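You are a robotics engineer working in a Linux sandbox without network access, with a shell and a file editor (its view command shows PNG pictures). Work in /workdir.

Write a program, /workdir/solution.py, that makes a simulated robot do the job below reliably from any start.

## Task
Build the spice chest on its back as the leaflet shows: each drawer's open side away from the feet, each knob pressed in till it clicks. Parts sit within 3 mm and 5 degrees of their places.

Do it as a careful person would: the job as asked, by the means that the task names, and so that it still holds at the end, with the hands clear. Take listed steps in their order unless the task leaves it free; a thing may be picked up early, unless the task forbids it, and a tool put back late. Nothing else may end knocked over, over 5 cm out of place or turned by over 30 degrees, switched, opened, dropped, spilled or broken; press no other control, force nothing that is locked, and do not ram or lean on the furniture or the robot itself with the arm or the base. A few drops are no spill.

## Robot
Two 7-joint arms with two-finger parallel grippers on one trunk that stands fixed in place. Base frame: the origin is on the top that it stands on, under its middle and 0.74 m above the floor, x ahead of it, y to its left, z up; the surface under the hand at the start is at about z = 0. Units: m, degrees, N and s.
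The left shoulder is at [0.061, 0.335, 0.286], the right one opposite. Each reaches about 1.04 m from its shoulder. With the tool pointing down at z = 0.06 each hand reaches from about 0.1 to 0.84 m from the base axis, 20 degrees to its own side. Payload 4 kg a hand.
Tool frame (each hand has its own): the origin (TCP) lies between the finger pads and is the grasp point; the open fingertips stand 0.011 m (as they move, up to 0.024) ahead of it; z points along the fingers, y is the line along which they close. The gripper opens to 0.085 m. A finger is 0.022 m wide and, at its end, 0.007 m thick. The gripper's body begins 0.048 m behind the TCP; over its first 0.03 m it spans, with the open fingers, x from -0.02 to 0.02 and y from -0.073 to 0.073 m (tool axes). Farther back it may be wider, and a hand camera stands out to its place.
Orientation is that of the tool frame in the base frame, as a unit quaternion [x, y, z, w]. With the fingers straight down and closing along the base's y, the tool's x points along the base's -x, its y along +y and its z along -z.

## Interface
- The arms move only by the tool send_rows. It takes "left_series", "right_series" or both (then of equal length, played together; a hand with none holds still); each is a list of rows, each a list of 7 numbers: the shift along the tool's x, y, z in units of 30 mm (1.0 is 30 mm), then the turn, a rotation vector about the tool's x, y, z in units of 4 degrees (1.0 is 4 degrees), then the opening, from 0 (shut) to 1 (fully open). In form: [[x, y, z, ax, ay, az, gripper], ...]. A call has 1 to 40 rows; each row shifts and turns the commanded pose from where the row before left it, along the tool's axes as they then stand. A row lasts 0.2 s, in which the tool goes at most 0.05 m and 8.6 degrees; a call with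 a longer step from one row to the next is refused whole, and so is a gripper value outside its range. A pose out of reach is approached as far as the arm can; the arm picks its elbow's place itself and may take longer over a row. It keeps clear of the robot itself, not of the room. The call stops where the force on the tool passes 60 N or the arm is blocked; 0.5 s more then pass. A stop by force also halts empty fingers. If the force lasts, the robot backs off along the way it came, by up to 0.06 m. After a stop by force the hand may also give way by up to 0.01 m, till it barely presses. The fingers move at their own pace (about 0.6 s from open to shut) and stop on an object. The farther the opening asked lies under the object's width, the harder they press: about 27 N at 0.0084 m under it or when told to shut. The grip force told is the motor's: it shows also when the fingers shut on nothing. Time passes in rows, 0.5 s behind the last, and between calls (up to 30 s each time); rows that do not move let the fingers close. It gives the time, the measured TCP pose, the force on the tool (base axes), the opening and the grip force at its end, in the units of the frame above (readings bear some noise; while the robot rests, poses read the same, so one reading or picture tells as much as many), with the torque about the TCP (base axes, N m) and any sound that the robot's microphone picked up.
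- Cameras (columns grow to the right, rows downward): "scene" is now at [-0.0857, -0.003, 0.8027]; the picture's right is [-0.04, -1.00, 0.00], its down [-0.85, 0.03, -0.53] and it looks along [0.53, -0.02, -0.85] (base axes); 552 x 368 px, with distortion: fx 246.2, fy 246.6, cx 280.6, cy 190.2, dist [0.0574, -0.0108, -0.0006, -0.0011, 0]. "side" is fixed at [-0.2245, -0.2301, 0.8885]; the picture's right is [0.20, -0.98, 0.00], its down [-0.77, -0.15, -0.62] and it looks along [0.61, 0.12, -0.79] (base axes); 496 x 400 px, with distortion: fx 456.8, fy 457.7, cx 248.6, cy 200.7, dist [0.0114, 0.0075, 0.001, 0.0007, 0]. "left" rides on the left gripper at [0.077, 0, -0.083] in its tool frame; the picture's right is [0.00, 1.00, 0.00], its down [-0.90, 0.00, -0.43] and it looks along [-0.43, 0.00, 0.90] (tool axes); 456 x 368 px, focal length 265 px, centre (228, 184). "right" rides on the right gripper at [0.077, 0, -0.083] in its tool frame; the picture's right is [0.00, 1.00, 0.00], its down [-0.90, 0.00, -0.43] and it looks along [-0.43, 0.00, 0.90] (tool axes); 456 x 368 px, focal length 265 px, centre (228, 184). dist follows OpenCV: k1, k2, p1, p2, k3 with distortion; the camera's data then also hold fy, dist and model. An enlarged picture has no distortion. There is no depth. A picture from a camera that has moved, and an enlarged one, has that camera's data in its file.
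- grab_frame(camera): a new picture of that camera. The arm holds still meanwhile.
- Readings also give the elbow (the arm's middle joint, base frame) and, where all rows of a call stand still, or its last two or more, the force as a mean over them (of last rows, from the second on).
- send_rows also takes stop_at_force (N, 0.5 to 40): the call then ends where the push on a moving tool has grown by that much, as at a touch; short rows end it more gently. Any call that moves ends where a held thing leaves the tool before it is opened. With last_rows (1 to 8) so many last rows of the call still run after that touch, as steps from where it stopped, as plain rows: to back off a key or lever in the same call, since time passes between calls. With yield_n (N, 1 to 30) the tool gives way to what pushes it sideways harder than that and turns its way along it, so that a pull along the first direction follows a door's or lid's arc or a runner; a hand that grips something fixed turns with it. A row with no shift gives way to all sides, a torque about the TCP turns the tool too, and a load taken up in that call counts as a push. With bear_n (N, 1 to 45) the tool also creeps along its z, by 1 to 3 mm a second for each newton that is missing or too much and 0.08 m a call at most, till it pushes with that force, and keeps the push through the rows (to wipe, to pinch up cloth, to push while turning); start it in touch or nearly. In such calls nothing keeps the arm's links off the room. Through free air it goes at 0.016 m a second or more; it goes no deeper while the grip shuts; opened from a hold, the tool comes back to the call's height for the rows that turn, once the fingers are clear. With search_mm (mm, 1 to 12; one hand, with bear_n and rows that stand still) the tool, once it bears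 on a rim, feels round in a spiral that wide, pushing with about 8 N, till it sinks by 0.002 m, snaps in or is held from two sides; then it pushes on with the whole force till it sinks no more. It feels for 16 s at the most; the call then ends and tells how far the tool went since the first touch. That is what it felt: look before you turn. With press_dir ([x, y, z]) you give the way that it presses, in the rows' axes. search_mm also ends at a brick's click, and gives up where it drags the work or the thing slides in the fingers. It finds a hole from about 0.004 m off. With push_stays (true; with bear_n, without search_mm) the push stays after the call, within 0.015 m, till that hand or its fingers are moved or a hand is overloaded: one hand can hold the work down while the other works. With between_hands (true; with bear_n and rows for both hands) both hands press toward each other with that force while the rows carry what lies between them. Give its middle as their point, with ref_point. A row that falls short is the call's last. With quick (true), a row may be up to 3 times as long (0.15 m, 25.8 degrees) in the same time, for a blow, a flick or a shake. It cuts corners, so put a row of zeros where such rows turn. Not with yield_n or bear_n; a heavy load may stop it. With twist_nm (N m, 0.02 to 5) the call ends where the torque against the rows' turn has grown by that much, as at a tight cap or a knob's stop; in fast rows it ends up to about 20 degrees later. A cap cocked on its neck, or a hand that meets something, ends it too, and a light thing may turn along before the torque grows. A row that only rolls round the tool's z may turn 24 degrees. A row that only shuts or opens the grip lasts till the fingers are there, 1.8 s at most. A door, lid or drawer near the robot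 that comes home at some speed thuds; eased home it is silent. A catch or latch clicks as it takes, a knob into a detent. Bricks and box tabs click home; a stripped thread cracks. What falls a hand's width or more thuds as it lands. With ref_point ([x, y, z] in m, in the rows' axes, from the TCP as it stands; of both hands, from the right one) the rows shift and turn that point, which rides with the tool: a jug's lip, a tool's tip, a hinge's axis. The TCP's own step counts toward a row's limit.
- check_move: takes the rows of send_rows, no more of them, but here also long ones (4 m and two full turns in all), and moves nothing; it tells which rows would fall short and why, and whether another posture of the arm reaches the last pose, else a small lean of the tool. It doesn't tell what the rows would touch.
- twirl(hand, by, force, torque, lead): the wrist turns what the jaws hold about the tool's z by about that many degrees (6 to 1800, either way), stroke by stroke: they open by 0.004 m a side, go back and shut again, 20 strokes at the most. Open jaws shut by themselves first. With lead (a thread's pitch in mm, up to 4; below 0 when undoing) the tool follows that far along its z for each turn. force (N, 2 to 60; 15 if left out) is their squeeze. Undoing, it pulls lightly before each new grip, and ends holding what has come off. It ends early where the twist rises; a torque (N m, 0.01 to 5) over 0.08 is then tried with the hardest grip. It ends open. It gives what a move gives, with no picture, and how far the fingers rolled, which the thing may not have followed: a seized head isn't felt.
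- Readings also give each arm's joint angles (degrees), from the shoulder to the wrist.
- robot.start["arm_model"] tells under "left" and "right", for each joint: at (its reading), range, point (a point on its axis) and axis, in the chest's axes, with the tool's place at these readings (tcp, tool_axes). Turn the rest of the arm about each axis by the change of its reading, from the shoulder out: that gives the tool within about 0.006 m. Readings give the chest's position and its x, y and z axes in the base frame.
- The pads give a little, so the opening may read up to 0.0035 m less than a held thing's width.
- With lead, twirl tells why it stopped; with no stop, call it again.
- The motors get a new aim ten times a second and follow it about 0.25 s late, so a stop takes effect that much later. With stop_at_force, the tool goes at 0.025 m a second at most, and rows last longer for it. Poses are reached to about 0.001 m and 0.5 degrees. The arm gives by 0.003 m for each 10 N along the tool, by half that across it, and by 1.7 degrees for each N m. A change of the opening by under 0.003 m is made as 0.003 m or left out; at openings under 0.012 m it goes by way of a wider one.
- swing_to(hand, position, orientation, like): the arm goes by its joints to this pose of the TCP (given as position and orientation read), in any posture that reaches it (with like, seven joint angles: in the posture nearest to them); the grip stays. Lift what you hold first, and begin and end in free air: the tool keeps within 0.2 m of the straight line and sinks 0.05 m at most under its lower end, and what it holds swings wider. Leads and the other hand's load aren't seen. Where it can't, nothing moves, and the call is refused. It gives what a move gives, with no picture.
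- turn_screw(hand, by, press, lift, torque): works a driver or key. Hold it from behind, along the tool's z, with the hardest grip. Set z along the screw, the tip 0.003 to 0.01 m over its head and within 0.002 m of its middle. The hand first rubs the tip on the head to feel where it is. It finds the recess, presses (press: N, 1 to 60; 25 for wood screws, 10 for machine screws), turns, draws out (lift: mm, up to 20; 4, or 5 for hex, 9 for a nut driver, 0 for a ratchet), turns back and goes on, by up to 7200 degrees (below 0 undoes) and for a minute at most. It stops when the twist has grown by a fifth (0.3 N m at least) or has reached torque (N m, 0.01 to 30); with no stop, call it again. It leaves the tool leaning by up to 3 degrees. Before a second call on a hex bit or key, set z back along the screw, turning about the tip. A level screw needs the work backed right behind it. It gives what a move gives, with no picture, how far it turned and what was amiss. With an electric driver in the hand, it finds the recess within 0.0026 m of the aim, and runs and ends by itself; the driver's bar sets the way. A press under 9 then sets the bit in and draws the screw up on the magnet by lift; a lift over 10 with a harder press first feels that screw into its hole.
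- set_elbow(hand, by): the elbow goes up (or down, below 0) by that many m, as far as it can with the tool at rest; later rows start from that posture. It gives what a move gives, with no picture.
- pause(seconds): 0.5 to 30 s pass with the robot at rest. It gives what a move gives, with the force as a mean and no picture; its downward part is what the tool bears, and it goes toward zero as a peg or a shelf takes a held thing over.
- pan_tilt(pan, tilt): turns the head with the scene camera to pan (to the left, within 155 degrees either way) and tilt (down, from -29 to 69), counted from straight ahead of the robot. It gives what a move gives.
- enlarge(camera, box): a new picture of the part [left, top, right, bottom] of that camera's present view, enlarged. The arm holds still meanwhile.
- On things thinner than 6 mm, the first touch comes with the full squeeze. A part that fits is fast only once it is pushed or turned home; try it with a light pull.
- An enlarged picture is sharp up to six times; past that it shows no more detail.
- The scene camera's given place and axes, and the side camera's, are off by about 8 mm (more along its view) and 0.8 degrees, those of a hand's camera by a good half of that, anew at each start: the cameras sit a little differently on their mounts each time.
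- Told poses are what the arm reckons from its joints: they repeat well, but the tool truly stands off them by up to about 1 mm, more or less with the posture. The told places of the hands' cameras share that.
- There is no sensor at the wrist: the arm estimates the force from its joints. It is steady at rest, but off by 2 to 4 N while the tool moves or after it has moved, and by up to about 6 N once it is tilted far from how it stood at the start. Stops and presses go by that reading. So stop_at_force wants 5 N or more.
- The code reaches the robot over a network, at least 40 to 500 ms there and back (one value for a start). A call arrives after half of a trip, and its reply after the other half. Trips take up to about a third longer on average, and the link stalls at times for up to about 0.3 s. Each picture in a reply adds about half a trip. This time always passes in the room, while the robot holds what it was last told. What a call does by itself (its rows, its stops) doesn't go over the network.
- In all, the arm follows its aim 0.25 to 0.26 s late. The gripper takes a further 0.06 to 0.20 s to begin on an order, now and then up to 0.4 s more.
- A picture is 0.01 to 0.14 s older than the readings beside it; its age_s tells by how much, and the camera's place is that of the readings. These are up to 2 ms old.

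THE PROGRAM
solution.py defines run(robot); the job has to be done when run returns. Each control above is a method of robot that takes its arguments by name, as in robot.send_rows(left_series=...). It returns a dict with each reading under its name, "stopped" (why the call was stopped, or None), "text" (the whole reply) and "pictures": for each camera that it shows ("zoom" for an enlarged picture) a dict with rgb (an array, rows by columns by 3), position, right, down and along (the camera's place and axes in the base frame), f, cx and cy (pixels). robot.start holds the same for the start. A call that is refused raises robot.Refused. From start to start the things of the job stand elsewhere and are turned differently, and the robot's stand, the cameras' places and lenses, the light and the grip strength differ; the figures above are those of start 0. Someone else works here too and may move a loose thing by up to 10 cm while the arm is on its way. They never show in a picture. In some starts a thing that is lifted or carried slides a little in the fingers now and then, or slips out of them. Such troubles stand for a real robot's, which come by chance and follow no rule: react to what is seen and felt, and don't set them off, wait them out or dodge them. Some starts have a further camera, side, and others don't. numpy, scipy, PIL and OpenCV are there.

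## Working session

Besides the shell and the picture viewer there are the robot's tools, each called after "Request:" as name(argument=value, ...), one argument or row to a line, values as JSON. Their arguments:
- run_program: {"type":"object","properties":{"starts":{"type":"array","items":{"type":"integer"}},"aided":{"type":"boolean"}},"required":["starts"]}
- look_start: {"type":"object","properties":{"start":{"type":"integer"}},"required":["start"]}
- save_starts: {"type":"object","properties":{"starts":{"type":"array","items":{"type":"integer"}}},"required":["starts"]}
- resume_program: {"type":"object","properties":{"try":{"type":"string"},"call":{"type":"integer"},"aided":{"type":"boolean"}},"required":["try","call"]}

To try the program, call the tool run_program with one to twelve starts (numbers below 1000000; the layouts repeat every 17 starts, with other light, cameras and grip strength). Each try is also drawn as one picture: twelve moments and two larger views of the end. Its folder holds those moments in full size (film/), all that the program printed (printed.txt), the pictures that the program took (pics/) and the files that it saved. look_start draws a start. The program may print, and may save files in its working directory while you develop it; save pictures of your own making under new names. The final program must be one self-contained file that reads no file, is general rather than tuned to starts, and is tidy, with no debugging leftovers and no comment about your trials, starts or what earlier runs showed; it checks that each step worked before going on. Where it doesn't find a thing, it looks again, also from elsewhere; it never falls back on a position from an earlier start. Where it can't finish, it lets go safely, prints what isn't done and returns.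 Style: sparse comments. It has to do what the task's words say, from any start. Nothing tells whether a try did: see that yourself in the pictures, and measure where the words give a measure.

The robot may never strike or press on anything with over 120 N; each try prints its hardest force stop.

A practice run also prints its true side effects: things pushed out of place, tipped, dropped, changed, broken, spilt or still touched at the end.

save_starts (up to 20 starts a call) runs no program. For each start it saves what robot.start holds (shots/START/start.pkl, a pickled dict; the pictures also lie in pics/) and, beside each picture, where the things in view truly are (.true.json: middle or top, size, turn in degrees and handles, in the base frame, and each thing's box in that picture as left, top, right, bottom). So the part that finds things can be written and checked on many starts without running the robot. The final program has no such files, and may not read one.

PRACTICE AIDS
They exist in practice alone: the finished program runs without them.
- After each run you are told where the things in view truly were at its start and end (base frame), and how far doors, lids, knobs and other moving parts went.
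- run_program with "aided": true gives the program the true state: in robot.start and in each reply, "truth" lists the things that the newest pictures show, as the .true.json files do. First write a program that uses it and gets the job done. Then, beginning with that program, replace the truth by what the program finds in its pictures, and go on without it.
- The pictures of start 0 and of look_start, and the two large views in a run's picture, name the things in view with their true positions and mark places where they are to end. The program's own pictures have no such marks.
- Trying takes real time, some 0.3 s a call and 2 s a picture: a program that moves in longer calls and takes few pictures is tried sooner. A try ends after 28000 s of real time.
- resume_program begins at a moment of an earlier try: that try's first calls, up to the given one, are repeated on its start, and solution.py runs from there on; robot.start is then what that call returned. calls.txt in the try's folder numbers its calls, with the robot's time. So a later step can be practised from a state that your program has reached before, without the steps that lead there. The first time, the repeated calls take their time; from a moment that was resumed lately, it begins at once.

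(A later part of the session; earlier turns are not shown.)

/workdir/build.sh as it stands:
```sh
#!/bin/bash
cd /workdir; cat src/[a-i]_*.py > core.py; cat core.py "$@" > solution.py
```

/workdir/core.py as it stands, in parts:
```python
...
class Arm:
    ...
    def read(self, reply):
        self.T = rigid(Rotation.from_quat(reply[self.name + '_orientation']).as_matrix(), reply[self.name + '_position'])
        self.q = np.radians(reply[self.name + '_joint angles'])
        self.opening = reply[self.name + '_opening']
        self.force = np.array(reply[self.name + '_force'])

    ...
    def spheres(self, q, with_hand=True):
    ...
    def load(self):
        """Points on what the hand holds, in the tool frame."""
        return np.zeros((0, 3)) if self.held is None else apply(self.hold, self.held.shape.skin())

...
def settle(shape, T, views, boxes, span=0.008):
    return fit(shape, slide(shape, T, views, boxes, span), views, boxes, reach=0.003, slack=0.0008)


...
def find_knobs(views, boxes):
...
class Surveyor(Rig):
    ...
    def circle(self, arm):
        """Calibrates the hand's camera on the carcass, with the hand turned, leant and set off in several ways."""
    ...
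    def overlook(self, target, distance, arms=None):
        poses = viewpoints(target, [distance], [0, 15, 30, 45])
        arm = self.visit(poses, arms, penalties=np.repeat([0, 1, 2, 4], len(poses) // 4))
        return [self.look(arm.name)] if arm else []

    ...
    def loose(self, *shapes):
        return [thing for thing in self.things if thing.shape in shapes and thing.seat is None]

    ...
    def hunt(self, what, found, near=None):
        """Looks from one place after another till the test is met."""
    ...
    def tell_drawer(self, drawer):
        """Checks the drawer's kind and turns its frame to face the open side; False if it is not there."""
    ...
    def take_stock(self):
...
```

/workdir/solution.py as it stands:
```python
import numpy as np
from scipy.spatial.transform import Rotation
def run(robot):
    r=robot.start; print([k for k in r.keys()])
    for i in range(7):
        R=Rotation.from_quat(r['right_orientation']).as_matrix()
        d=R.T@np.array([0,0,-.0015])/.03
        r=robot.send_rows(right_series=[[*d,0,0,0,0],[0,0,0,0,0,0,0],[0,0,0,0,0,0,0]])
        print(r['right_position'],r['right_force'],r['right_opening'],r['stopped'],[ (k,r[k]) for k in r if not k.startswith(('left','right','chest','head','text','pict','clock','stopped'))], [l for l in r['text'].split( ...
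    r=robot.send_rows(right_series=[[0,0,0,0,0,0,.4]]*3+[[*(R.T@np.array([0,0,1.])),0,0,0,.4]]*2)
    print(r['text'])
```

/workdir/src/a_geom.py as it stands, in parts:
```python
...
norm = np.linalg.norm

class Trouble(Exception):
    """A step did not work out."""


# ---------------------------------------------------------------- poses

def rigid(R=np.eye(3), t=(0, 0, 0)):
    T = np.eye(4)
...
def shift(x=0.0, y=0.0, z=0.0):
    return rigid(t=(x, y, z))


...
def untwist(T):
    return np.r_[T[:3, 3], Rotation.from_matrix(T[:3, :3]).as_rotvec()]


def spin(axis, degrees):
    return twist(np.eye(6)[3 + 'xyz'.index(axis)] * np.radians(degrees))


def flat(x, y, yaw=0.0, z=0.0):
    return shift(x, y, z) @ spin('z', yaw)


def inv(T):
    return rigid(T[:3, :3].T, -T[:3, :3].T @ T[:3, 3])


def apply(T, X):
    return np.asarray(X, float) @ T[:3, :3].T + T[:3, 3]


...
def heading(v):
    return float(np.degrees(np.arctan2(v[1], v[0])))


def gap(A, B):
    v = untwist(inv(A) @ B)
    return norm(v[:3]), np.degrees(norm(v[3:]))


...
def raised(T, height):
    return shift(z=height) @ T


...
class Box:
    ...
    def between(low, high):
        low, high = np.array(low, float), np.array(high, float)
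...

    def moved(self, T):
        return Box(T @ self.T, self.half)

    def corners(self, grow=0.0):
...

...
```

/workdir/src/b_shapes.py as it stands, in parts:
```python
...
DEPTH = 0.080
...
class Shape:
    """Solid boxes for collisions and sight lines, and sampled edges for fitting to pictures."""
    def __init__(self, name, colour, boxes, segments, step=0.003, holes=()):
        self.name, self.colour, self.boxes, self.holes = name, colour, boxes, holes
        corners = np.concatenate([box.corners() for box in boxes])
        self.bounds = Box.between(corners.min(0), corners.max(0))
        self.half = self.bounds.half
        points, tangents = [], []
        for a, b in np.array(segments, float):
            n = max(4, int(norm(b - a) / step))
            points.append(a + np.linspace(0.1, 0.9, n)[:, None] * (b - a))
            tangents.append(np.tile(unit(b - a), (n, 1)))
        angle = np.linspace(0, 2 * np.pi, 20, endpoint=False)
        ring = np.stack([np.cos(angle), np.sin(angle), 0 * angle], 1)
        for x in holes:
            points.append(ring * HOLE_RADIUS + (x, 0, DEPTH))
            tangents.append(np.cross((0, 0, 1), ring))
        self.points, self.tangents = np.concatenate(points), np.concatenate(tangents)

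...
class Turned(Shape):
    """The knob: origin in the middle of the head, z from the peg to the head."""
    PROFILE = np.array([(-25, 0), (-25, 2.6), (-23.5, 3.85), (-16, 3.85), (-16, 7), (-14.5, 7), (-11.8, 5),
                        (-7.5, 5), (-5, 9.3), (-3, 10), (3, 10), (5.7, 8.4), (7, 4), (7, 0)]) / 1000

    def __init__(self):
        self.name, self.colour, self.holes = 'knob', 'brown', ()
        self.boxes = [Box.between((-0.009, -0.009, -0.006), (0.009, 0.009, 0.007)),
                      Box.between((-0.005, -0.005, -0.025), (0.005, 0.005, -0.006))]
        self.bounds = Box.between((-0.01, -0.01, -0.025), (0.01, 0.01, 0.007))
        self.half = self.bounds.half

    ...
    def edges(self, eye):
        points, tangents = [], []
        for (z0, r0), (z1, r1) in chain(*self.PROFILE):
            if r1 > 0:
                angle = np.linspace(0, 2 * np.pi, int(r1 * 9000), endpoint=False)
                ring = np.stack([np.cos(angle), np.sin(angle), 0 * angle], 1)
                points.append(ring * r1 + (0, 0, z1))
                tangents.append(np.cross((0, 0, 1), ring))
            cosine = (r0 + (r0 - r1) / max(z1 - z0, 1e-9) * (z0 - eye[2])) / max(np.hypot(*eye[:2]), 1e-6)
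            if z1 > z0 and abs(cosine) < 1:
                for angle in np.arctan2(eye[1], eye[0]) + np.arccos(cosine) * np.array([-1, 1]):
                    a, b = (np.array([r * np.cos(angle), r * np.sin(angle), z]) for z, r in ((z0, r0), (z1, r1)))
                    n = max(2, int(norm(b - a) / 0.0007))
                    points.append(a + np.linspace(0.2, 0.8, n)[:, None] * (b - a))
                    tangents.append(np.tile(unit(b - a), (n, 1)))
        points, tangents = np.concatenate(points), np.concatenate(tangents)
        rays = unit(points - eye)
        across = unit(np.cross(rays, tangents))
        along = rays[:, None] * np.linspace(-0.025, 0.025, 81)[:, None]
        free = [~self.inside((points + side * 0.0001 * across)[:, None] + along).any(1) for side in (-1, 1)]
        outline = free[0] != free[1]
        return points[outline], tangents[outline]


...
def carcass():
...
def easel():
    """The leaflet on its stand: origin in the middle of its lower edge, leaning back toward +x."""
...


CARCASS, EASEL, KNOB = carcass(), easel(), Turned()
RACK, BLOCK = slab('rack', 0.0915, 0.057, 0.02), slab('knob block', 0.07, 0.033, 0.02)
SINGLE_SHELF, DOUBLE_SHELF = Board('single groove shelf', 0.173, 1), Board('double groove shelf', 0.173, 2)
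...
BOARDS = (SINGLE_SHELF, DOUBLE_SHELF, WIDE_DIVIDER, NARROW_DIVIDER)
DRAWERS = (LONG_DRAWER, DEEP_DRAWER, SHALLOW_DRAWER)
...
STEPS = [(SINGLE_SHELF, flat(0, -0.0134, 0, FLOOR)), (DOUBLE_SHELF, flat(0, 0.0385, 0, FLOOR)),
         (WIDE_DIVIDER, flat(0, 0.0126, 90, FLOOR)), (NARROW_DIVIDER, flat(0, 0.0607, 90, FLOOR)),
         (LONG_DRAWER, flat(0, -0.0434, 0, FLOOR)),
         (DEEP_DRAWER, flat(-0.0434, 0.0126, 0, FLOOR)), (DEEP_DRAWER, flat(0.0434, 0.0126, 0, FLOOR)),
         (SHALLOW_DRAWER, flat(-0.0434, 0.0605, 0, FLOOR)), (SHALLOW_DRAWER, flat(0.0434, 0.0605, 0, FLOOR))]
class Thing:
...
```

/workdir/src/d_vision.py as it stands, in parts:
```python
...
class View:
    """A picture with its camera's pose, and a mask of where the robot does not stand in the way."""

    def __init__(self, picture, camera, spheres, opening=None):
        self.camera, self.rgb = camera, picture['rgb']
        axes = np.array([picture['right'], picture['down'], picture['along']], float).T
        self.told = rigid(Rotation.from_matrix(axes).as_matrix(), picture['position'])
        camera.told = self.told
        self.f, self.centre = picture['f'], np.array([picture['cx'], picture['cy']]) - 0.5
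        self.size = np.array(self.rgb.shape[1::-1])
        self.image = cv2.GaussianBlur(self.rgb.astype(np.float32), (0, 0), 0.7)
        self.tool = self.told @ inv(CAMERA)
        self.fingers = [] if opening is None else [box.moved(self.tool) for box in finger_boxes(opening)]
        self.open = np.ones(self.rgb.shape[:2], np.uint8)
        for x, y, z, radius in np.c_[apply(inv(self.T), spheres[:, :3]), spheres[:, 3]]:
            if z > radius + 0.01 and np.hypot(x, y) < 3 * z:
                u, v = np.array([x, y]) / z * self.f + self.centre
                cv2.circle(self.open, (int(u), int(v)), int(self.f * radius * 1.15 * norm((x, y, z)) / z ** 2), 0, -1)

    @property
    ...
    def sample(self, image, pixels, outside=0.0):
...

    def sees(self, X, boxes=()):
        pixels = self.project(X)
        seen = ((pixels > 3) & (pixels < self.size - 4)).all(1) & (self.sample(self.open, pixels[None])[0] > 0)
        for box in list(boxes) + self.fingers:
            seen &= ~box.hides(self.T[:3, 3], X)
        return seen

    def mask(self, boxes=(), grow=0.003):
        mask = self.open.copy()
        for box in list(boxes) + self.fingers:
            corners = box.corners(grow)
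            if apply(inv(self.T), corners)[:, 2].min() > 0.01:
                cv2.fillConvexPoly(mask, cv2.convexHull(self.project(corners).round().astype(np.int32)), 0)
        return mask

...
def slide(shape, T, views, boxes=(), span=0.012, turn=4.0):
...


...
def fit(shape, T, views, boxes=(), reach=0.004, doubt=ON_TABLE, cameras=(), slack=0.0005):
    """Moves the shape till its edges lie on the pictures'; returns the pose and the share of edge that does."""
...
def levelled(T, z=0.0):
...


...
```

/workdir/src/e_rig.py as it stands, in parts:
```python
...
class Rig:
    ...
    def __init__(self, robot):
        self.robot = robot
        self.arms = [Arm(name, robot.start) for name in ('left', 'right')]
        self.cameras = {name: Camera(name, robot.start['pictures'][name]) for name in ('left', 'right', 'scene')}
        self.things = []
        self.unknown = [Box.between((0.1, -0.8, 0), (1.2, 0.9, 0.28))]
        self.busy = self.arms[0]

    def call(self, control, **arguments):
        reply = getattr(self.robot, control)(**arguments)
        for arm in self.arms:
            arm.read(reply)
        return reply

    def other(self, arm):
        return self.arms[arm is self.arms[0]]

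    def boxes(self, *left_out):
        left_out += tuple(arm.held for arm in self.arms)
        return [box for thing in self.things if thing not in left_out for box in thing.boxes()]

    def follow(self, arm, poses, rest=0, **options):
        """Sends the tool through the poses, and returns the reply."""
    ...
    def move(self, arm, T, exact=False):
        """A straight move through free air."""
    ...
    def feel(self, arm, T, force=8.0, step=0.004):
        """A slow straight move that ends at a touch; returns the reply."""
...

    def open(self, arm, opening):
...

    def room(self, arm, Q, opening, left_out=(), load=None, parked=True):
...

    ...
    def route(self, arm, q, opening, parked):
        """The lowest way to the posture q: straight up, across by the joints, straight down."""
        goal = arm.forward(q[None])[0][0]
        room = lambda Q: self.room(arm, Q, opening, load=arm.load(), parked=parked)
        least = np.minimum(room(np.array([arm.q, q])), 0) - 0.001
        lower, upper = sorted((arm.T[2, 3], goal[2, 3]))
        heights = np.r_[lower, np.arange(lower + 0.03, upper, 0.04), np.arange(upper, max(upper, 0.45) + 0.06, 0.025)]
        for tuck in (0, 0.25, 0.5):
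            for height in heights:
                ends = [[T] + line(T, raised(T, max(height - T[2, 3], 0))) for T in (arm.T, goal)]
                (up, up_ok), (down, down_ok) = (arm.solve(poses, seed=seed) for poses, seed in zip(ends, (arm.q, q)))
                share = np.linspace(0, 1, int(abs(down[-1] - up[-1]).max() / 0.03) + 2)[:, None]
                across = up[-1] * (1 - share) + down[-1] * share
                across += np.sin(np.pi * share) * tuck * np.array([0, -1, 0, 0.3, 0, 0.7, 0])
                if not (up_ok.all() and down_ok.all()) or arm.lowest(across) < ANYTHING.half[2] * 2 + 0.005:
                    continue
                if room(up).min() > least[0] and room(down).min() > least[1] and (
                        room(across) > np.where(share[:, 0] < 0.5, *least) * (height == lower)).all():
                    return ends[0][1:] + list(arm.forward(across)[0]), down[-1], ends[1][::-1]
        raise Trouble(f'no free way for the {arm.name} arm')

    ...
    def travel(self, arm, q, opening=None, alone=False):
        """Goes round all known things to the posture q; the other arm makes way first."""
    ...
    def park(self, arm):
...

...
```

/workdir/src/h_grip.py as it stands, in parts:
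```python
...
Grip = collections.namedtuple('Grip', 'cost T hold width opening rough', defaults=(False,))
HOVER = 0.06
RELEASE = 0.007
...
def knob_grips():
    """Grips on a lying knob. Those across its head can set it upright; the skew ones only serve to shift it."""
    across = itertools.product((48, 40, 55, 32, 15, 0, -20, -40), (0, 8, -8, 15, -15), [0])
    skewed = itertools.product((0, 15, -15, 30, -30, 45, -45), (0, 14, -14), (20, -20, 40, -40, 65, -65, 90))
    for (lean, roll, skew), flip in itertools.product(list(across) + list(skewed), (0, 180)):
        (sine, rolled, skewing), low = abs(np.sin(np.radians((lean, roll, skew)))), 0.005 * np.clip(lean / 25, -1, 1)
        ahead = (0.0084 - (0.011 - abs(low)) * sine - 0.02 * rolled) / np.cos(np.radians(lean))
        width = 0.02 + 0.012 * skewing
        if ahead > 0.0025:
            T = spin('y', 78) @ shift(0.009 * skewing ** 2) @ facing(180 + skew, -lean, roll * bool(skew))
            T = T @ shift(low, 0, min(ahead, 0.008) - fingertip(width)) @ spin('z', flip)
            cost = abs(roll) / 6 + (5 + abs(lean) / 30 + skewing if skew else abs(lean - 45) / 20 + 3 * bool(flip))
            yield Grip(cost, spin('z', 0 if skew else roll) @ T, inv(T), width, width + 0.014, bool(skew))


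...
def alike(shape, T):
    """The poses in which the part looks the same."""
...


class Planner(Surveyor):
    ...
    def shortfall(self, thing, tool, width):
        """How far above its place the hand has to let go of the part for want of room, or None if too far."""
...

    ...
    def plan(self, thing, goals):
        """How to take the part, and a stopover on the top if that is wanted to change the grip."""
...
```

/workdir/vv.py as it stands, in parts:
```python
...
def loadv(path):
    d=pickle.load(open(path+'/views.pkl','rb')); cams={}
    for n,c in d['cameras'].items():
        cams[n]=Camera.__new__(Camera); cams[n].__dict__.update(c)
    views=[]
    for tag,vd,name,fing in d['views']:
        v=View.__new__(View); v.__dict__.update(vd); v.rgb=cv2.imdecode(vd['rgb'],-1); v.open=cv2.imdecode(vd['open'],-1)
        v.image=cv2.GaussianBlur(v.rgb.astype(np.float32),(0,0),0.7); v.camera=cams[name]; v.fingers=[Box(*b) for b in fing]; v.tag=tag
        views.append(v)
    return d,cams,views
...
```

View /tmp/m.png

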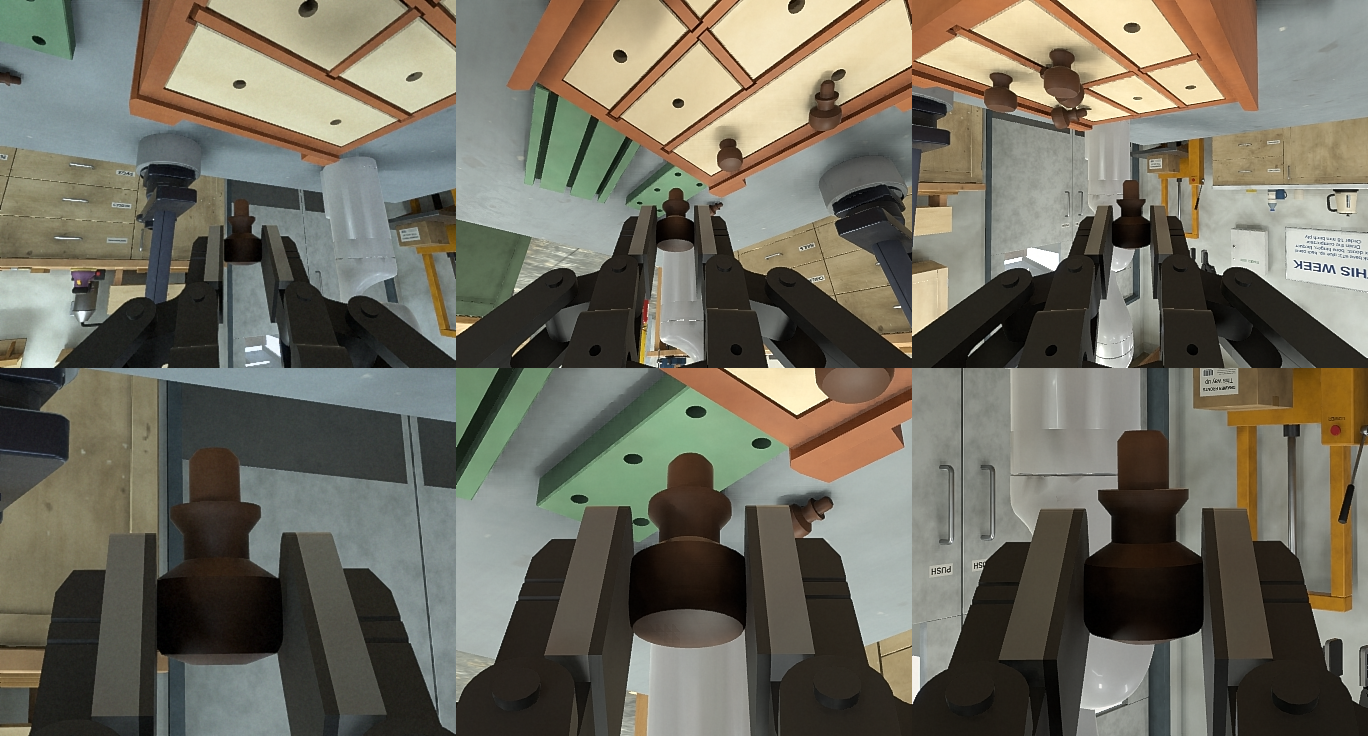

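```bash
cd /workdir && python - <<'E'
import re
def sub(path, old, new, count=1):
    s=open(path).read(); assert old in s, (path, old[:60]); open(path,'w').write(s.replace(old,new,count))
sub('src/a_geom.py','''class Trouble(Exception):
    """A step did not work out."""
''','''class Trouble(Exception):
    """A step did not work out."""


class Slipped(Trouble):
    """The held part left the fingers."""
''')
sub('src/b_shapes.py','''    PROFILE = np.array([(-25, 0), (-25, 2.6), (-23.5, 3.85), (-16, 3.85), (-16, 7), (-14.5, 7), (-11.8, 5),
                        (-7.5, 5), (-5, 9.3), (-3, 10), (3, 10), (5.7, 8.4), (7, 4), (7, 0)]) / 1000''',
'''    PROFILE = np.array([(-25, 0), (-25, 2.7), (-23.45, 3.9), (-16, 3.9), (-16, 6.95), (-14.5, 6.95), (-12, 4.95),
                        (-8, 4.95), (-5, 9.4), (-3, 9.95), (3, 9.95), (5.5, 8.45), (7, 3.85), (7, 0)]) / 1000''')
sub('src/b_shapes.py','''    def __init__(self):
        self.name, self.colour, self.holes = 'knob', 'brown', ()
''','''    def __init__(self, widest=0.01):
        self.name, self.colour, self.holes, self.widest = 'knob', 'brown', (), widest
''')
sub('src/b_shapes.py','''        outline = free[0] != free[1]
''','''        outline = (free[0] != free[1]) & (abs(points[:, 1]) < self.widest)
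''')
sub('src/b_shapes.py','''        angle = np.linspace(0, 2 * np.pi, 20, endpoint=False)
''','''        angle = np.linspace(0, 2 * np.pi, 20 if segments else 60, endpoint=False)
''')
sub('src/b_shapes.py','''CARCASS, EASEL, KNOB = carcass(), easel(), Turned()
''','''CARCASS, EASEL, KNOB, PINCHED_KNOB = carcass(), easel(), Turned(), Turned(widest=0.009)
HOLE = Shape('hole', None, [Box.between((-0.006, -0.006, DEPTH - 0.004), (0.006, 0.006, DEPTH))], [], holes=(0,))
''')
# depth-aware mask
sub('src/d_vision.py','''        self.open = np.ones(self.rgb.shape[:2], np.uint8)
        for x, y, z, radius in np.c_[apply(inv(self.T), spheres[:, :3]), spheres[:, 3]]:
            if z > radius + 0.01 and np.hypot(x, y) < 3 * z:
                u, v = np.array([x, y]) / z * self.f + self.centre
                cv2.circle(self.open, (int(u), int(v)), int(self.f * radius * 1.15 * norm((x, y, z)) / z ** 2), 0, -1)
''','''        self.clear = np.full(self.rgb.shape[:2], 9, np.float32)
        for x, y, z, radius in sorted(np.c_[apply(inv(self.T), spheres[:, :3]), spheres[:, 3]], key=lambda s: -s[2]):
            if z > radius + 0.01 and np.hypot(x, y) < 3 * z:
                u, v = np.array([x, y]) / z * self.f + self.centre
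                cv2.circle(self.clear, (int(u), int(v)), int(self.f * radius * 1.15 * norm((x, y, z)) / z ** 2), z, -1)
''')
sub('src/d_vision.py','''"""A picture with its camera's pose, and a mask of where the robot does not stand in the way."""''','''"""A picture with its camera's pose, and for each pixel the depth at which the robot stands in the way."""''')
sub('src/d_vision.py','''        seen = ((pixels > 3) & (pixels < self.size - 4)).all(1) & (self.sample(self.open, pixels[None])[0] > 0)
''','''        seen = ((pixels > 3) & (pixels < self.size - 4)).all(1)
        seen &= self.sample(self.clear, pixels[None])[0] > apply(inv(self.T), X)[:, 2]
''')
sub('src/d_vision.py','''        mask = self.open.copy()
''','''        mask = (self.clear > 8).astype(np.uint8)
''')
# rig
sub('src/e_rig.py','''        self.busy = self.arms[0]

    def call(self, control, **arguments):
        reply = getattr(self.robot, control)(**arguments)
        for arm in self.arms:
            arm.read(reply)
        return reply
''','''        self.busy = self.arms[0]
        self.heard = ''

    def call(self, control, **arguments):
        reply = getattr(self.robot, control)(**arguments)
        self.heard += str(reply.get('heard', ''))
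        for arm in self.arms:
            arm.read(reply)
        for arm in self.arms:
            told = arm.name + '_series' in arguments and 'left the tool' in (reply['stopped'] or '')
            if arm.held and (told or arm.opening < 0.004):
                arm.aim = arm.T
                raise Slipped(f'the {arm.held.shape.name} slipped out of the {arm.name} hand')
        return reply
''')
sub('src/e_rig.py','''        room = lambda Q: self.room(arm, Q, opening, load=arm.load(), parked=parked)
''','''        room = lambda Q, load=None: self.room(arm, Q, opening, load=load, parked=parked)
''')
sub('src/e_rig.py','''                        room(across) > np.where(''','''                        room(across, arm.load()) > np.where(''')
sub('src/h_grip.py','''            cost = abs(roll) / 6 + (5 + abs(lean) / 30 + skewing if skew else abs(lean - 45) / 20 + 3 * bool(flip))
            yield Grip(cost, spin('z', 0 if skew else roll) @ T, inv(T), width, width + 0.014, bool(skew))''',
'''            rough = bool(skew or flip or lean < 30)
            cost = abs(roll) / 6 + (4 + abs(lean) / 30 + 2 * skewing if rough else abs(lean - 48) / 20)
            yield Grip(cost, spin('z', 0 if skew else roll) @ T, inv(T), width, width + 0.014, rough)''')
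sub('src/h_grip.py','''"""Grips on a lying knob. Those across its head can set it upright; the skew ones only serve to shift it."""''','''"""Grips on a lying knob. Those that show its peg to the camera can set it in; the rough ones only shift it."""''')
E
cat > src/i_build.py <<'E'


# ---------------------------------------------------------------- building

PEG = 0.009
STEM = 0.016


class Builder(Planner):
    def held_boxes(self, arm):
        return [] if arm.held is None else [box.moved(arm.T @ arm.hold) for box in arm.held.shape.boxes]

    def gauge_chest(self, arm, view):
        """Measures the carcass as this hand's camera sees it; what is in it goes along."""
        boxes = self.boxes(self.chest) + self.held_boxes(arm)
        T = slide(CARCASS, levelled(self.chest.T), [view], boxes, 0.006, 2)
        T, share = fit(CARCASS, T, [view], boxes, 0.002, (0.01, 0.01, 0.0005, 0.001, 0.001, 0.2))
        self.log('chest', share, T)
        if share < 0.55:
            raise Trouble('the carcass is not where it was')
        self.chest.T = T
        for thing in self.things:
            if thing.seat is not None:
                thing.T = T @ thing.seat

    def gauge_hold(self, arm, view):
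        """Measures how the part sits in the fingers."""
        shape = arm.held.shape
        if shape is KNOB:
            shape, doubt = PINCHED_KNOB, (0.002, 0.0005, 0.002, 0.01, 0.1, 0.001)
        else:
            doubt = (0.003, 0.003, 0.003, 0.004, 0.03, 0.015)
        T, share = fit(shape, view.tool @ arm.hold, [view], (), 0.002, doubt, slack=0.0004)
        self.log('hold', share, untwist(inv(view.tool @ arm.hold) @ T) * (1000, 1000, 1000, 57, 57, 57))
        arm.hold = inv(view.tool) @ T

    def sight(self, arm, thing):
        """Measures the part from where the hand hovers; False if it is not there."""
        boxes = self.boxes(thing)
        view = self.look(arm.name, thing.shape.bounds.moved(thing.T).corners(0.02))
        if thing.shape is KNOB:
            knobs = [knob for knob in find_knobs([view], boxes) if norm(knob.middle - thing.middle) < 0.02]
            T, share = (knobs[0].T, 1.0) if knobs else (thing.T, 0.0)
        else:
            T, share = settle(thing.shape, levelled(thing.T, thing.T[2, 3]), [view], boxes, 0.006)
        self.log('sight', share, untwist(inv(thing.T) @ T) * (1000, 1000, 1000, 57, 57, 57))
        if share > 0.6:
            thing.T = T
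        return share > 0.6

    def pick(self, arm, thing, grip, q):
        """Takes the part; False if it turned out to stand otherwise than planned for."""
        self.travel(arm, q, grip.opening)
        self.follow(arm, [], rest=1)
        planned = thing.T
        if not self.sight(arm, thing):
            self.things.remove(thing)
            self.log('missing', thing)
            return False
        distance, angle = gap(planned, thing.T)
        if distance > 0.005 or angle > 8:
            return False
        T = thing.T @ grip.T
        self.move(arm, T @ shift(z=-0.035), exact=True)
        reply = self.feel(arm, T)
        if reply['stopped'] and gap(arm.T, T)[0] > 0.002:
            self.move(arm, T @ shift(z=-HOVER))
            raise Trouble(f'the fingers met something on the way to a {thing.shape.name}')
        self.open(arm, 0)
        self.log('grip', arm.opening, grip.width, untwist(inv(T) @ arm.T) * (1000, 1000, 1000, 57, 57, 57))
        arm.held, arm.hold = thing, grip.hold
        self.move(arm, raised(T, 0.03))
        return True

    def let_go(self, arm, T):
        """Opens the fingers a little and leaves the part at T."""
        thing, arm.held = arm.held, None
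        thing.T = T
        self.open(arm, arm.opening + RELEASE + 0.002)

    def land(self, arm, goals):
        """Brings the held part above the best of the goals, and returns that."""
        landings = self.landings(arm, arm.held, arm.hold, arm.opening, goals)
        if not landings:
            raise Trouble(f'the {arm.name} hand cannot bring the {arm.held.shape.name} to its place')
        self.travel(arm, landings[0][2])
        return landings[0][1]

    def set_down(self, arm, goal):
        self.land(arm, [goal])
        T = goal @ inv(arm.hold)
        self.move(arm, raised(T, 0.015))
        self.feel(arm, T, 6)
        arm.held.relaid = True
        self.let_go(arm, goal)
        self.move(arm, raised(arm.T, 0.05))

    def slide_in(self, arm, seat):
        thing = arm.held
        view = self.look(arm.name)
        self.gauge_hold(arm, view)
        self.gauge_chest(arm, view)
        T = self.chest.T @ seat @ inv(arm.hold)
        rise = self.shortfall(thing, T, arm.opening)
        self.move(arm, raised(T, DEPTH + 0.005), exact=True)
        self.log('above', arm, seat)
        reply = self.feel(arm, raised(T, rise or -0.002), 12)
        self.log('down', reply['text'], rise, (arm.T[:3, 3] - T[:3, 3]) * 1000, arm.force)
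        if arm.T[2, 3] > T[2, 3] + (rise or 0) + 0.003:
            self.move(arm, raised(T, DEPTH + 0.02))
            raise Trouble('blocked')

    def gauge_hole(self, arm, hole, views):
        boxes = self.boxes(*self.fitted(*BOARDS, *DRAWERS), self.chest) + self.held_boxes(arm)
        T = hole if len(views) > 1 else slide(HOLE, hole, views, boxes, 0.005, 0)
        T, share = fit(HOLE, T, views, boxes, 0.0015, (0.005, 0.005, 0.0007, 1e-5, 1e-5, 1e-5), slack=0.0003)
        self.log('hole', share, (T[:3, 3] - hole[:3, 3]) * 1000, apply(T, (0, 0, DEPTH)) * 1000)
        if share < 0.6:
            raise Trouble('a hole is not where it should be')
        return T

    def press_in(self, arm, seat):
        """Sets the held knob's peg in its hole and presses till it clicks."""
        hole = self.chest.T @ seat @ shift(z=-DEPTH - STEM)
        close = lambda T, shape: shape.bounds.moved(T).corners(0.005)
        self.gauge_hold(arm, self.look(arm.name, close(arm.T @ arm.hold, KNOB)))
        views = [self.look(arm.name, close(hole, HOLE))]
        hole = self.gauge_hole(arm, hole, views)
        home = lambda: hole @ shift(z=DEPTH + STEM) @ inv(arm.hold)
        for ahead in (0, 0.0013, -0.0013, 0.0026, -0.0026):
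            self.move(arm, raised(home(), PEG + 0.007))
            self.follow(arm, [], rest=1)
            views[1:] = [self.look(arm.name, np.vstack([close(hole, HOLE), close(arm.T @ arm.hold, KNOB)]))]
            self.gauge_hold(arm, views[1])
            hole = self.gauge_hole(arm, hole, views)
            T = shift(*hole[:3, 0] * ahead) @ home()
            self.move(arm, raised(T, PEG + 0.003), exact=True)
            self.log('above', arm, seat)
            self.heard = ''
            reply = self.feel(arm, raised(T, 0.003), 6, 0.001)
            self.log('down', reply['text'], (arm.T[:3, 3] - T[:3, 3]) * 1000, arm.force)
            if arm.T[2, 3] < T[2, 3] + 0.005:
                reply = self.feel(arm, raised(arm.T, -0.012), 20, 0.001)
                self.log('down', reply['text'], (arm.T[:3, 3] - T[:3, 3]) * 1000, arm.force, self.heard)
                self.follow(arm, [raised(arm.T, 0.0005)], rest=1)
                return
        raise Trouble('no hole')

    def insert(self, arm, seat):
        thing = arm.held
        seat = inv(self.chest.T) @ self.land(arm, alike(thing.shape, self.chest.T @ seat))
        self.follow(arm, [], rest=1)
        (self.press_in if thing.shape is KNOB else self.slide_in)(arm, seat)
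        self.let_go(arm, self.chest.T @ seat)
        thing.seat = seat
        self.move(arm, raised(arm.T, 0.06))
        self.log('done', arm, seat)

    def fitted(self, *shapes):
        return [thing for thing in self.things if thing.shape in shapes and thing.seat is not None]

    def recover(self):
        for arm in self.arms:
            thing, arm.held = arm.held, None
            if thing:
                self.open(arm, 0.03)
                self.move(arm, raised(arm.T, max(0.2 - arm.T[2, 3], 0.03)))
                self.log('lost', thing, arm)
                if thing.shape in BOARDS:
                    views = self.overlook(thing.middle, 0.3)
                    thing.T, share = settle(thing.shape, thing.T, views, self.boxes(thing), 0.012)
                    if share < 0.6:
                        raise Trouble('board lost')
                else:
                    self.things.remove(thing)
                    self.last_seen = (arm.T @ arm.hold)[:3, 3]

    def install(self, shape, seat):
        self.last_seen = None
        for _ in range(12):
            if not self.loose(shape):
                self.hunt(f'a {shape.name}', lambda: self.loose(shape), self.last_seen)
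            thing = min(self.loose(shape), key=lambda each: (not each.relaid, norm(each.middle - self.chest.middle)))
            self.last_seen = thing.middle
            if shape in DRAWERS and not thing.known:
                if not self.tell_drawer(thing):
                    self.things.remove(thing)
                    self.log('missing', thing)
                continue
            (arm, grip, q), stopover = self.plan(thing, alike(shape, self.chest.T @ seat))
            self.log('plan', shape.name, arm.name, grip.cost, stopover is not None)
            try:
                if self.pick(arm, thing, grip, q):
                    if stopover is None:
                        return self.insert(arm, seat)
                    self.set_down(arm, stopover)
            except Slipped:
                self.recover()
        raise Trouble(f'a {shape.name} is not in its place')

    def build(self):
        self.take_stock()
        self.finish(0)

    def finish(self, first):
        knobs = [(KNOB, seat @ shift(x, 0, DEPTH + STEM)) for shape, seat in STEPS for x in shape.holes]
        for n, (shape, seat) in list(enumerate(STEPS + knobs))[first:]:
            self.log('step', n)
            self.install(shape, seat)
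        for arm in self.arms:
            self.park(arm)
E
cat > tail_dev.py <<'E'


import io, os, pickle, sys, traceback
np.set_printoptions(suppress=True, linewidth=200, precision=2)
SHAPES = {s.name: s for s in (CARCASS, EASEL, KNOB, RACK, BLOCK) + BOARDS + DRAWERS}
class Spy:
    def __init__(s, robot):
        s._r = robot; s.start = dict(robot.start); s.Refused = robot.Refused; s.n = 0; s.last = robot.start
    def __getattr__(s, name):
        def f(**a):
            s.n += 1
            try: reply = getattr(s._r, name)(**a)
            except s.Refused as e:
                s.n -= 1; note('REFUSED', name, str(e)[:200]); raise
            if 'clock' in reply: s.last = reply
            if reply.get('stopped') or reply.get('heard'): note('  call', s.n, name, brief(reply['text']))
            return reply
        return f
LOG = open('log.txt', 'w')
def note(*a): print(*a, file=LOG, flush=True)
def brief(text): return ' '.join(l for l in text.split('\n') if not l.startswith(('left_', 'right_', 'chest', 'head', 'clock', 'left joints', 'right joints'))).replace('; the commanded pose is now the measured one', '')[:300]
class Dev(Builder):
    views = []; states = {}
    def look(s, *a, **k):
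        v = super().look(*a, **k); s.views.append((s.robot.n, v)); return v
    def truth(s, camera):
        tr = s.robot.grab_frame(camera=camera)['truth']; return tr['things'] if isinstance(tr, dict) else tr
    def state(s):
        return dict(things=[(t.shape.name, {k: v for k, v in t.__dict__.items() if k != 'shape'}) for t in s.things], cameras={n: dict(c.__dict__) for n, c in s.cameras.items()},
                    ground=getattr(s, 'ground', None), n=s.robot.n, grips=[a.grip for a in s.arms], busy=s.arms.index(s.busy))
    def log(s, what, *a):
        aided = 'truth' in s.robot.start
        if what == 'step': s.states[a[0]] = pickle.dumps(s.state()); pickle.dump(s.states, open('states.pkl', 'wb'))
        if what in ('above', 'done'):
            if not aided or not os.path.exists('/workdir/dev_truth'): return
            arm, seat = a
            tr = s.truth(arm.name)
            ch = [t for t in tr if 'carcass' in t['name']]
            if not ch: return
            C = flat(*ch[0]['centre'][:2], ch[0]['yaw']); P = C @ seat
            tr = [t for t in tr if 'carcass' not in t['name']]
            t = max(tr, key=lambda t: t['centre'][2] - 5 * norm(np.array(t['centre'][:2]) - P[:2, 3]))
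            a = (t['name'], apply(inv(P), t['centre']) * 1000, (t['yaw'] - heading(P[:3, 0]) + 90) % 180 - 90, t.get('tilt'))
        if what in ('lost', 'missing'):
            th = a[0]; key = th.shape.name
            a = (key, 'was', th.middle * 1000, *([] if len(a) < 2 else ['hand', a[1].T[:3, 3] * 1000]))
            if aided: a += tuple((t['centre'], t['yaw'], t.get('tilt')) for t in s.truth('scene') if key in t['name'])
        if what == 'chest': a = (a[0], a[1][:3, 3] * 1000, heading(a[1][:3, 0]))
        if what == 'down': a = a[1:]
        note(f'[{s.robot.n} {s.robot.last["clock"]:.0f}s]', what, *[round(float(x), 4) if isinstance(x, (float, np.floating)) else x for x in a])
def run(robot):
    spy = Spy(robot); resumed = robot.start['clock'] > 1
    if resumed:
        folder, step = open('/workdir/dev_resume').read().split()[:2]
        st = pickle.loads(pickle.load(open(f'/workdir/runs/{folder}/states.pkl', 'rb'))[int(step)])
        spy.start['pictures'] = {n: dict(f=1, cx=0, cy=0, rgb=np.zeros((2, 2, 3))) for n in st['cameras']}
    b = Dev(spy)
    try:
        if resumed:
            for n, c in st['cameras'].items(): b.cameras[n].__dict__.update(c)
            for name, d in st['things']:
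                t = Thing(SHAPES[name], d['T']); t.__dict__.update(d); b.things.append(t)
            b.easel, b.chest = b.things[:2]; b.unknown = []; b.ground = st['ground']; spy.n = st['n']; b.busy = b.arms[st['busy']]
            for arm, g in zip(b.arms, st['grips']): arm.grip = g
            if os.path.exists('/workdir/dev_hook.py'): exec(open('/workdir/dev_hook.py').read(), globals(), locals())
            b.finish(int(step))
        else:
            b.build()
    except Exception:
        traceback.print_exc(file=LOG); print(traceback.format_exc()[-200:])
    note('calibration', [(untwist(c.mount) * (1000, 1000, 1000, 57, 57, 57)).round(2) for c in b.cameras.values()])
    pack = lambda k, x: cv2.imencode('.png', np.ascontiguousarray(x))[1] if k == 'rgb' else cv2.imencode('.png', (x * 5000).astype(np.uint16))[1] if k == 'clear' else x
    out = {'views': [(t, {k: pack(k, x) for k, x in v.__dict__.items() if k not in ('image', 'camera', 'fingers')}, v.camera.name, [(b_.T, b_.half) for b_ in v.fingers]) for t, v in b.views]}
    out['cameras'] = {n: c.__dict__ for n, c in b.cameras.items()}
    out['things'] = [(t.shape.name, t.T, t.seat) for t in b.things]
    pickle.dump(out, open('views.pkl', 'wb'))
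    print('clock', b.robot.last['clock'], 'calls', b.robot.n, 'pictures', len(b.views))
E
python - <<'E'
s=open('/workdir/vv.py').read()
s=s.replace("v.open=cv2.imdecode(vd['open'],-1)","v.clear=cv2.imdecode(vd['open'],-1).astype(np.float32)*9 if 'open' in vd else cv2.imdecode(vd['clear'],-1).astype(np.float32)/5000")
open('/workdir/vv.py','w').write(s)
E
./build.sh tail_dev.py; export OPENBLAS_NUM_THREADS=1; (python t_plan.py 0 1 2 3 4 5 6 7 8 & python t_plan.py 9 10 11 12 13 14 15 16; wait)
```

```text
9 si:l0.0 do:l0.0 wi:l0.0 na:l0.0 lo:r1.0 de:r0.0 de:l3.0* sh:l1.0 sh:l5.0 kn:l0.4 kn:l0.8 kn:l0.8 kn:r0.0 kn:r4.0* kn:r4.0* 13 s
0 si:l0.0 do:l0.0 wi:l0.0 na:l0.0 lo:l6.0 de:r0.0 de:l2.0 sh:l0.0 sh:r0.0 kn:r4.0* kn:l4.0* kn:l0.8 kn:l5.2* kn:r4.0* kn:l4.0* 17 s
10 si:l0.0 do:l0.0 wi:l0.0 na:l0.0 lo:l0.0 de:r0.0 de:r0.0 sh:r0.0 sh:l0.0 kn:l0.0 kn:l0.8 kn:r4.7* kn:l0.8 kn:l0.0 kn:FAIL[0.13 0.28] 14 s
1 si:l0.0 do:l0.0 wi:l0.0 na:l0.0 lo:l1.0 de:r5.0 de:r0.0 sh:r0.0 sh:r5.0 kn:r2.1 kn:r4.0* kn:r0.0 kn:r4.0* kn:r2.1 kn:l0.0 12 s
11 si:l0.0 do:l0.0 wi:l0.0 na:l0.0 lo:r0.0 de:r3.0 de:r0.0 sh:r2.0 sh:l4.0 kn:l0.4 kn:l4.0* kn:l0.0 kn:l4.0* kn:l0.8 kn:l2.1 12 s
2 si:l0.0 do:l1.0 wi:l1.0 na:l1.0 lo:l0.0 de:r0.0 de:r0.0 sh:r0.0 sh:r0.0 kn:l0.0 kn:r4.0* kn:r4.0* kn:r0.0 kn:l5.3* kn:l0.8 15 s
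12 si:l1.0 do:l0.0 wi:l1.0 na:l1.0 lo:r0.0 de:r0.0 de:r0.0 sh:r0.0 sh:r0.0 kn:l0.0 kn:l0.0 kn:r5.1* kn:r4.0* kn:l0.0 kn:l0.8 13 s
3 si:l0.0 do:l0.0 wi:l0.0 na:l0.0 lo:r0.0 de:r0.0 de:r0.0 sh:r0.0 sh:r0.0 kn:l0.0 kn:l0.0 kn:l2.1 kn:r0.3 kn:l4.0* kn:r6.3* 12 s
13 si:l0.0 do:l0.0 wi:l0.0 na:l0.0 lo:l0.0 de:l0.0 de:r0.0 sh:r0.0 sh:r0.0 kn:r4.0* kn:r5.3* kn:l0.0 kn:l5.3* kn:l2.1 kn:l0.0 15 s
4 si:l0.0 do:l0.0 wi:l0.0 na:l0.0 lo:r0.0 de:r0.0 de:r0.0 sh:r0.0 sh:r0.0 kn:l0.0 kn:l0.8 kn:FAIL[0.18 0.31] kn:l0.0 kn:l0.0 kn:l0.0 11 s
5 si:l0.0 do:l0.0 wi:l0.0 na:l0.0 lo:l0.0 de:l0.0 de:l0.0 sh:l0.0 sh:l0.0 kn:l0.4 kn:r4.0* kn:l0.4 kn:r0.0 kn:l0.4 kn:l0.0 10 s
14 si:l0.0 do:l0.0 wi:l0.0 na:l0.0 lo:r0.0 de:r0.0 de:r0.0 sh:r0.0 sh:r0.0 kn:l6.3* kn:r4.0* kn:l4.0* kn:l0.8 kn:l0.0 kn:l2.1 15 s
6 si:l0.0 do:l0.0 wi:r0.0 na:r0.0 lo:r2.0 de:l0.0 de:l0.0 sh:r0.0 sh:r0.0 kn:r0.4 kn:r4.0* kn:r7.0* kn:r0.0 kn:r4.0* kn:l0.0 17 s
15 si:l0.0 do:l0.0 wi:l0.0 na:l0.0 lo:r0.0 de:r0.0 de:r0.0 sh:l0.0 sh:l0.0 kn:l0.8 kn:r4.0* kn:r0.4 kn:l0.0 kn:r4.0* 13 s
7 si:l0.0 do:l0.0 wi:l0.0 na:l0.0 lo:r0.0 de:l0.0 de:l0.0 sh:r0.0 sh:r0.0 kn:r0.4 kn:r4.0* kn:r4.0* kn:l0.0 kn:r0.4 kn:r4.0* 12 s
16 si:l0.0 do:l0.0 wi:l0.0 na:l0.0 lo:r0.0 de:r0.0 de:r0.0 sh:r0.0 sh:r0.0 kn:l0.0 kn:r0.8 kn:l0.8 kn:l5.8* kn:r4.0* kn:l0.8 13 s
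8 si:l0.0 do:l0.0 wi:r0.0 na:r0.0 lo:l0.0 de:l0.0 de:r0.0 sh:r0.0 sh:r0.0 kn:r0.8 kn:l0.0 kn:r0.0 kn:l0.0 kn:l5.2* kn:l5.8* 11 s
```

```bash
cd /workdir && ./build.sh tail_dev.py && python -c "import ast;ast.parse(open('solution.py').read())" && touch dev_truth && ls runs | tail -3
```

```text
010_start2
010_start7
011_start7
```

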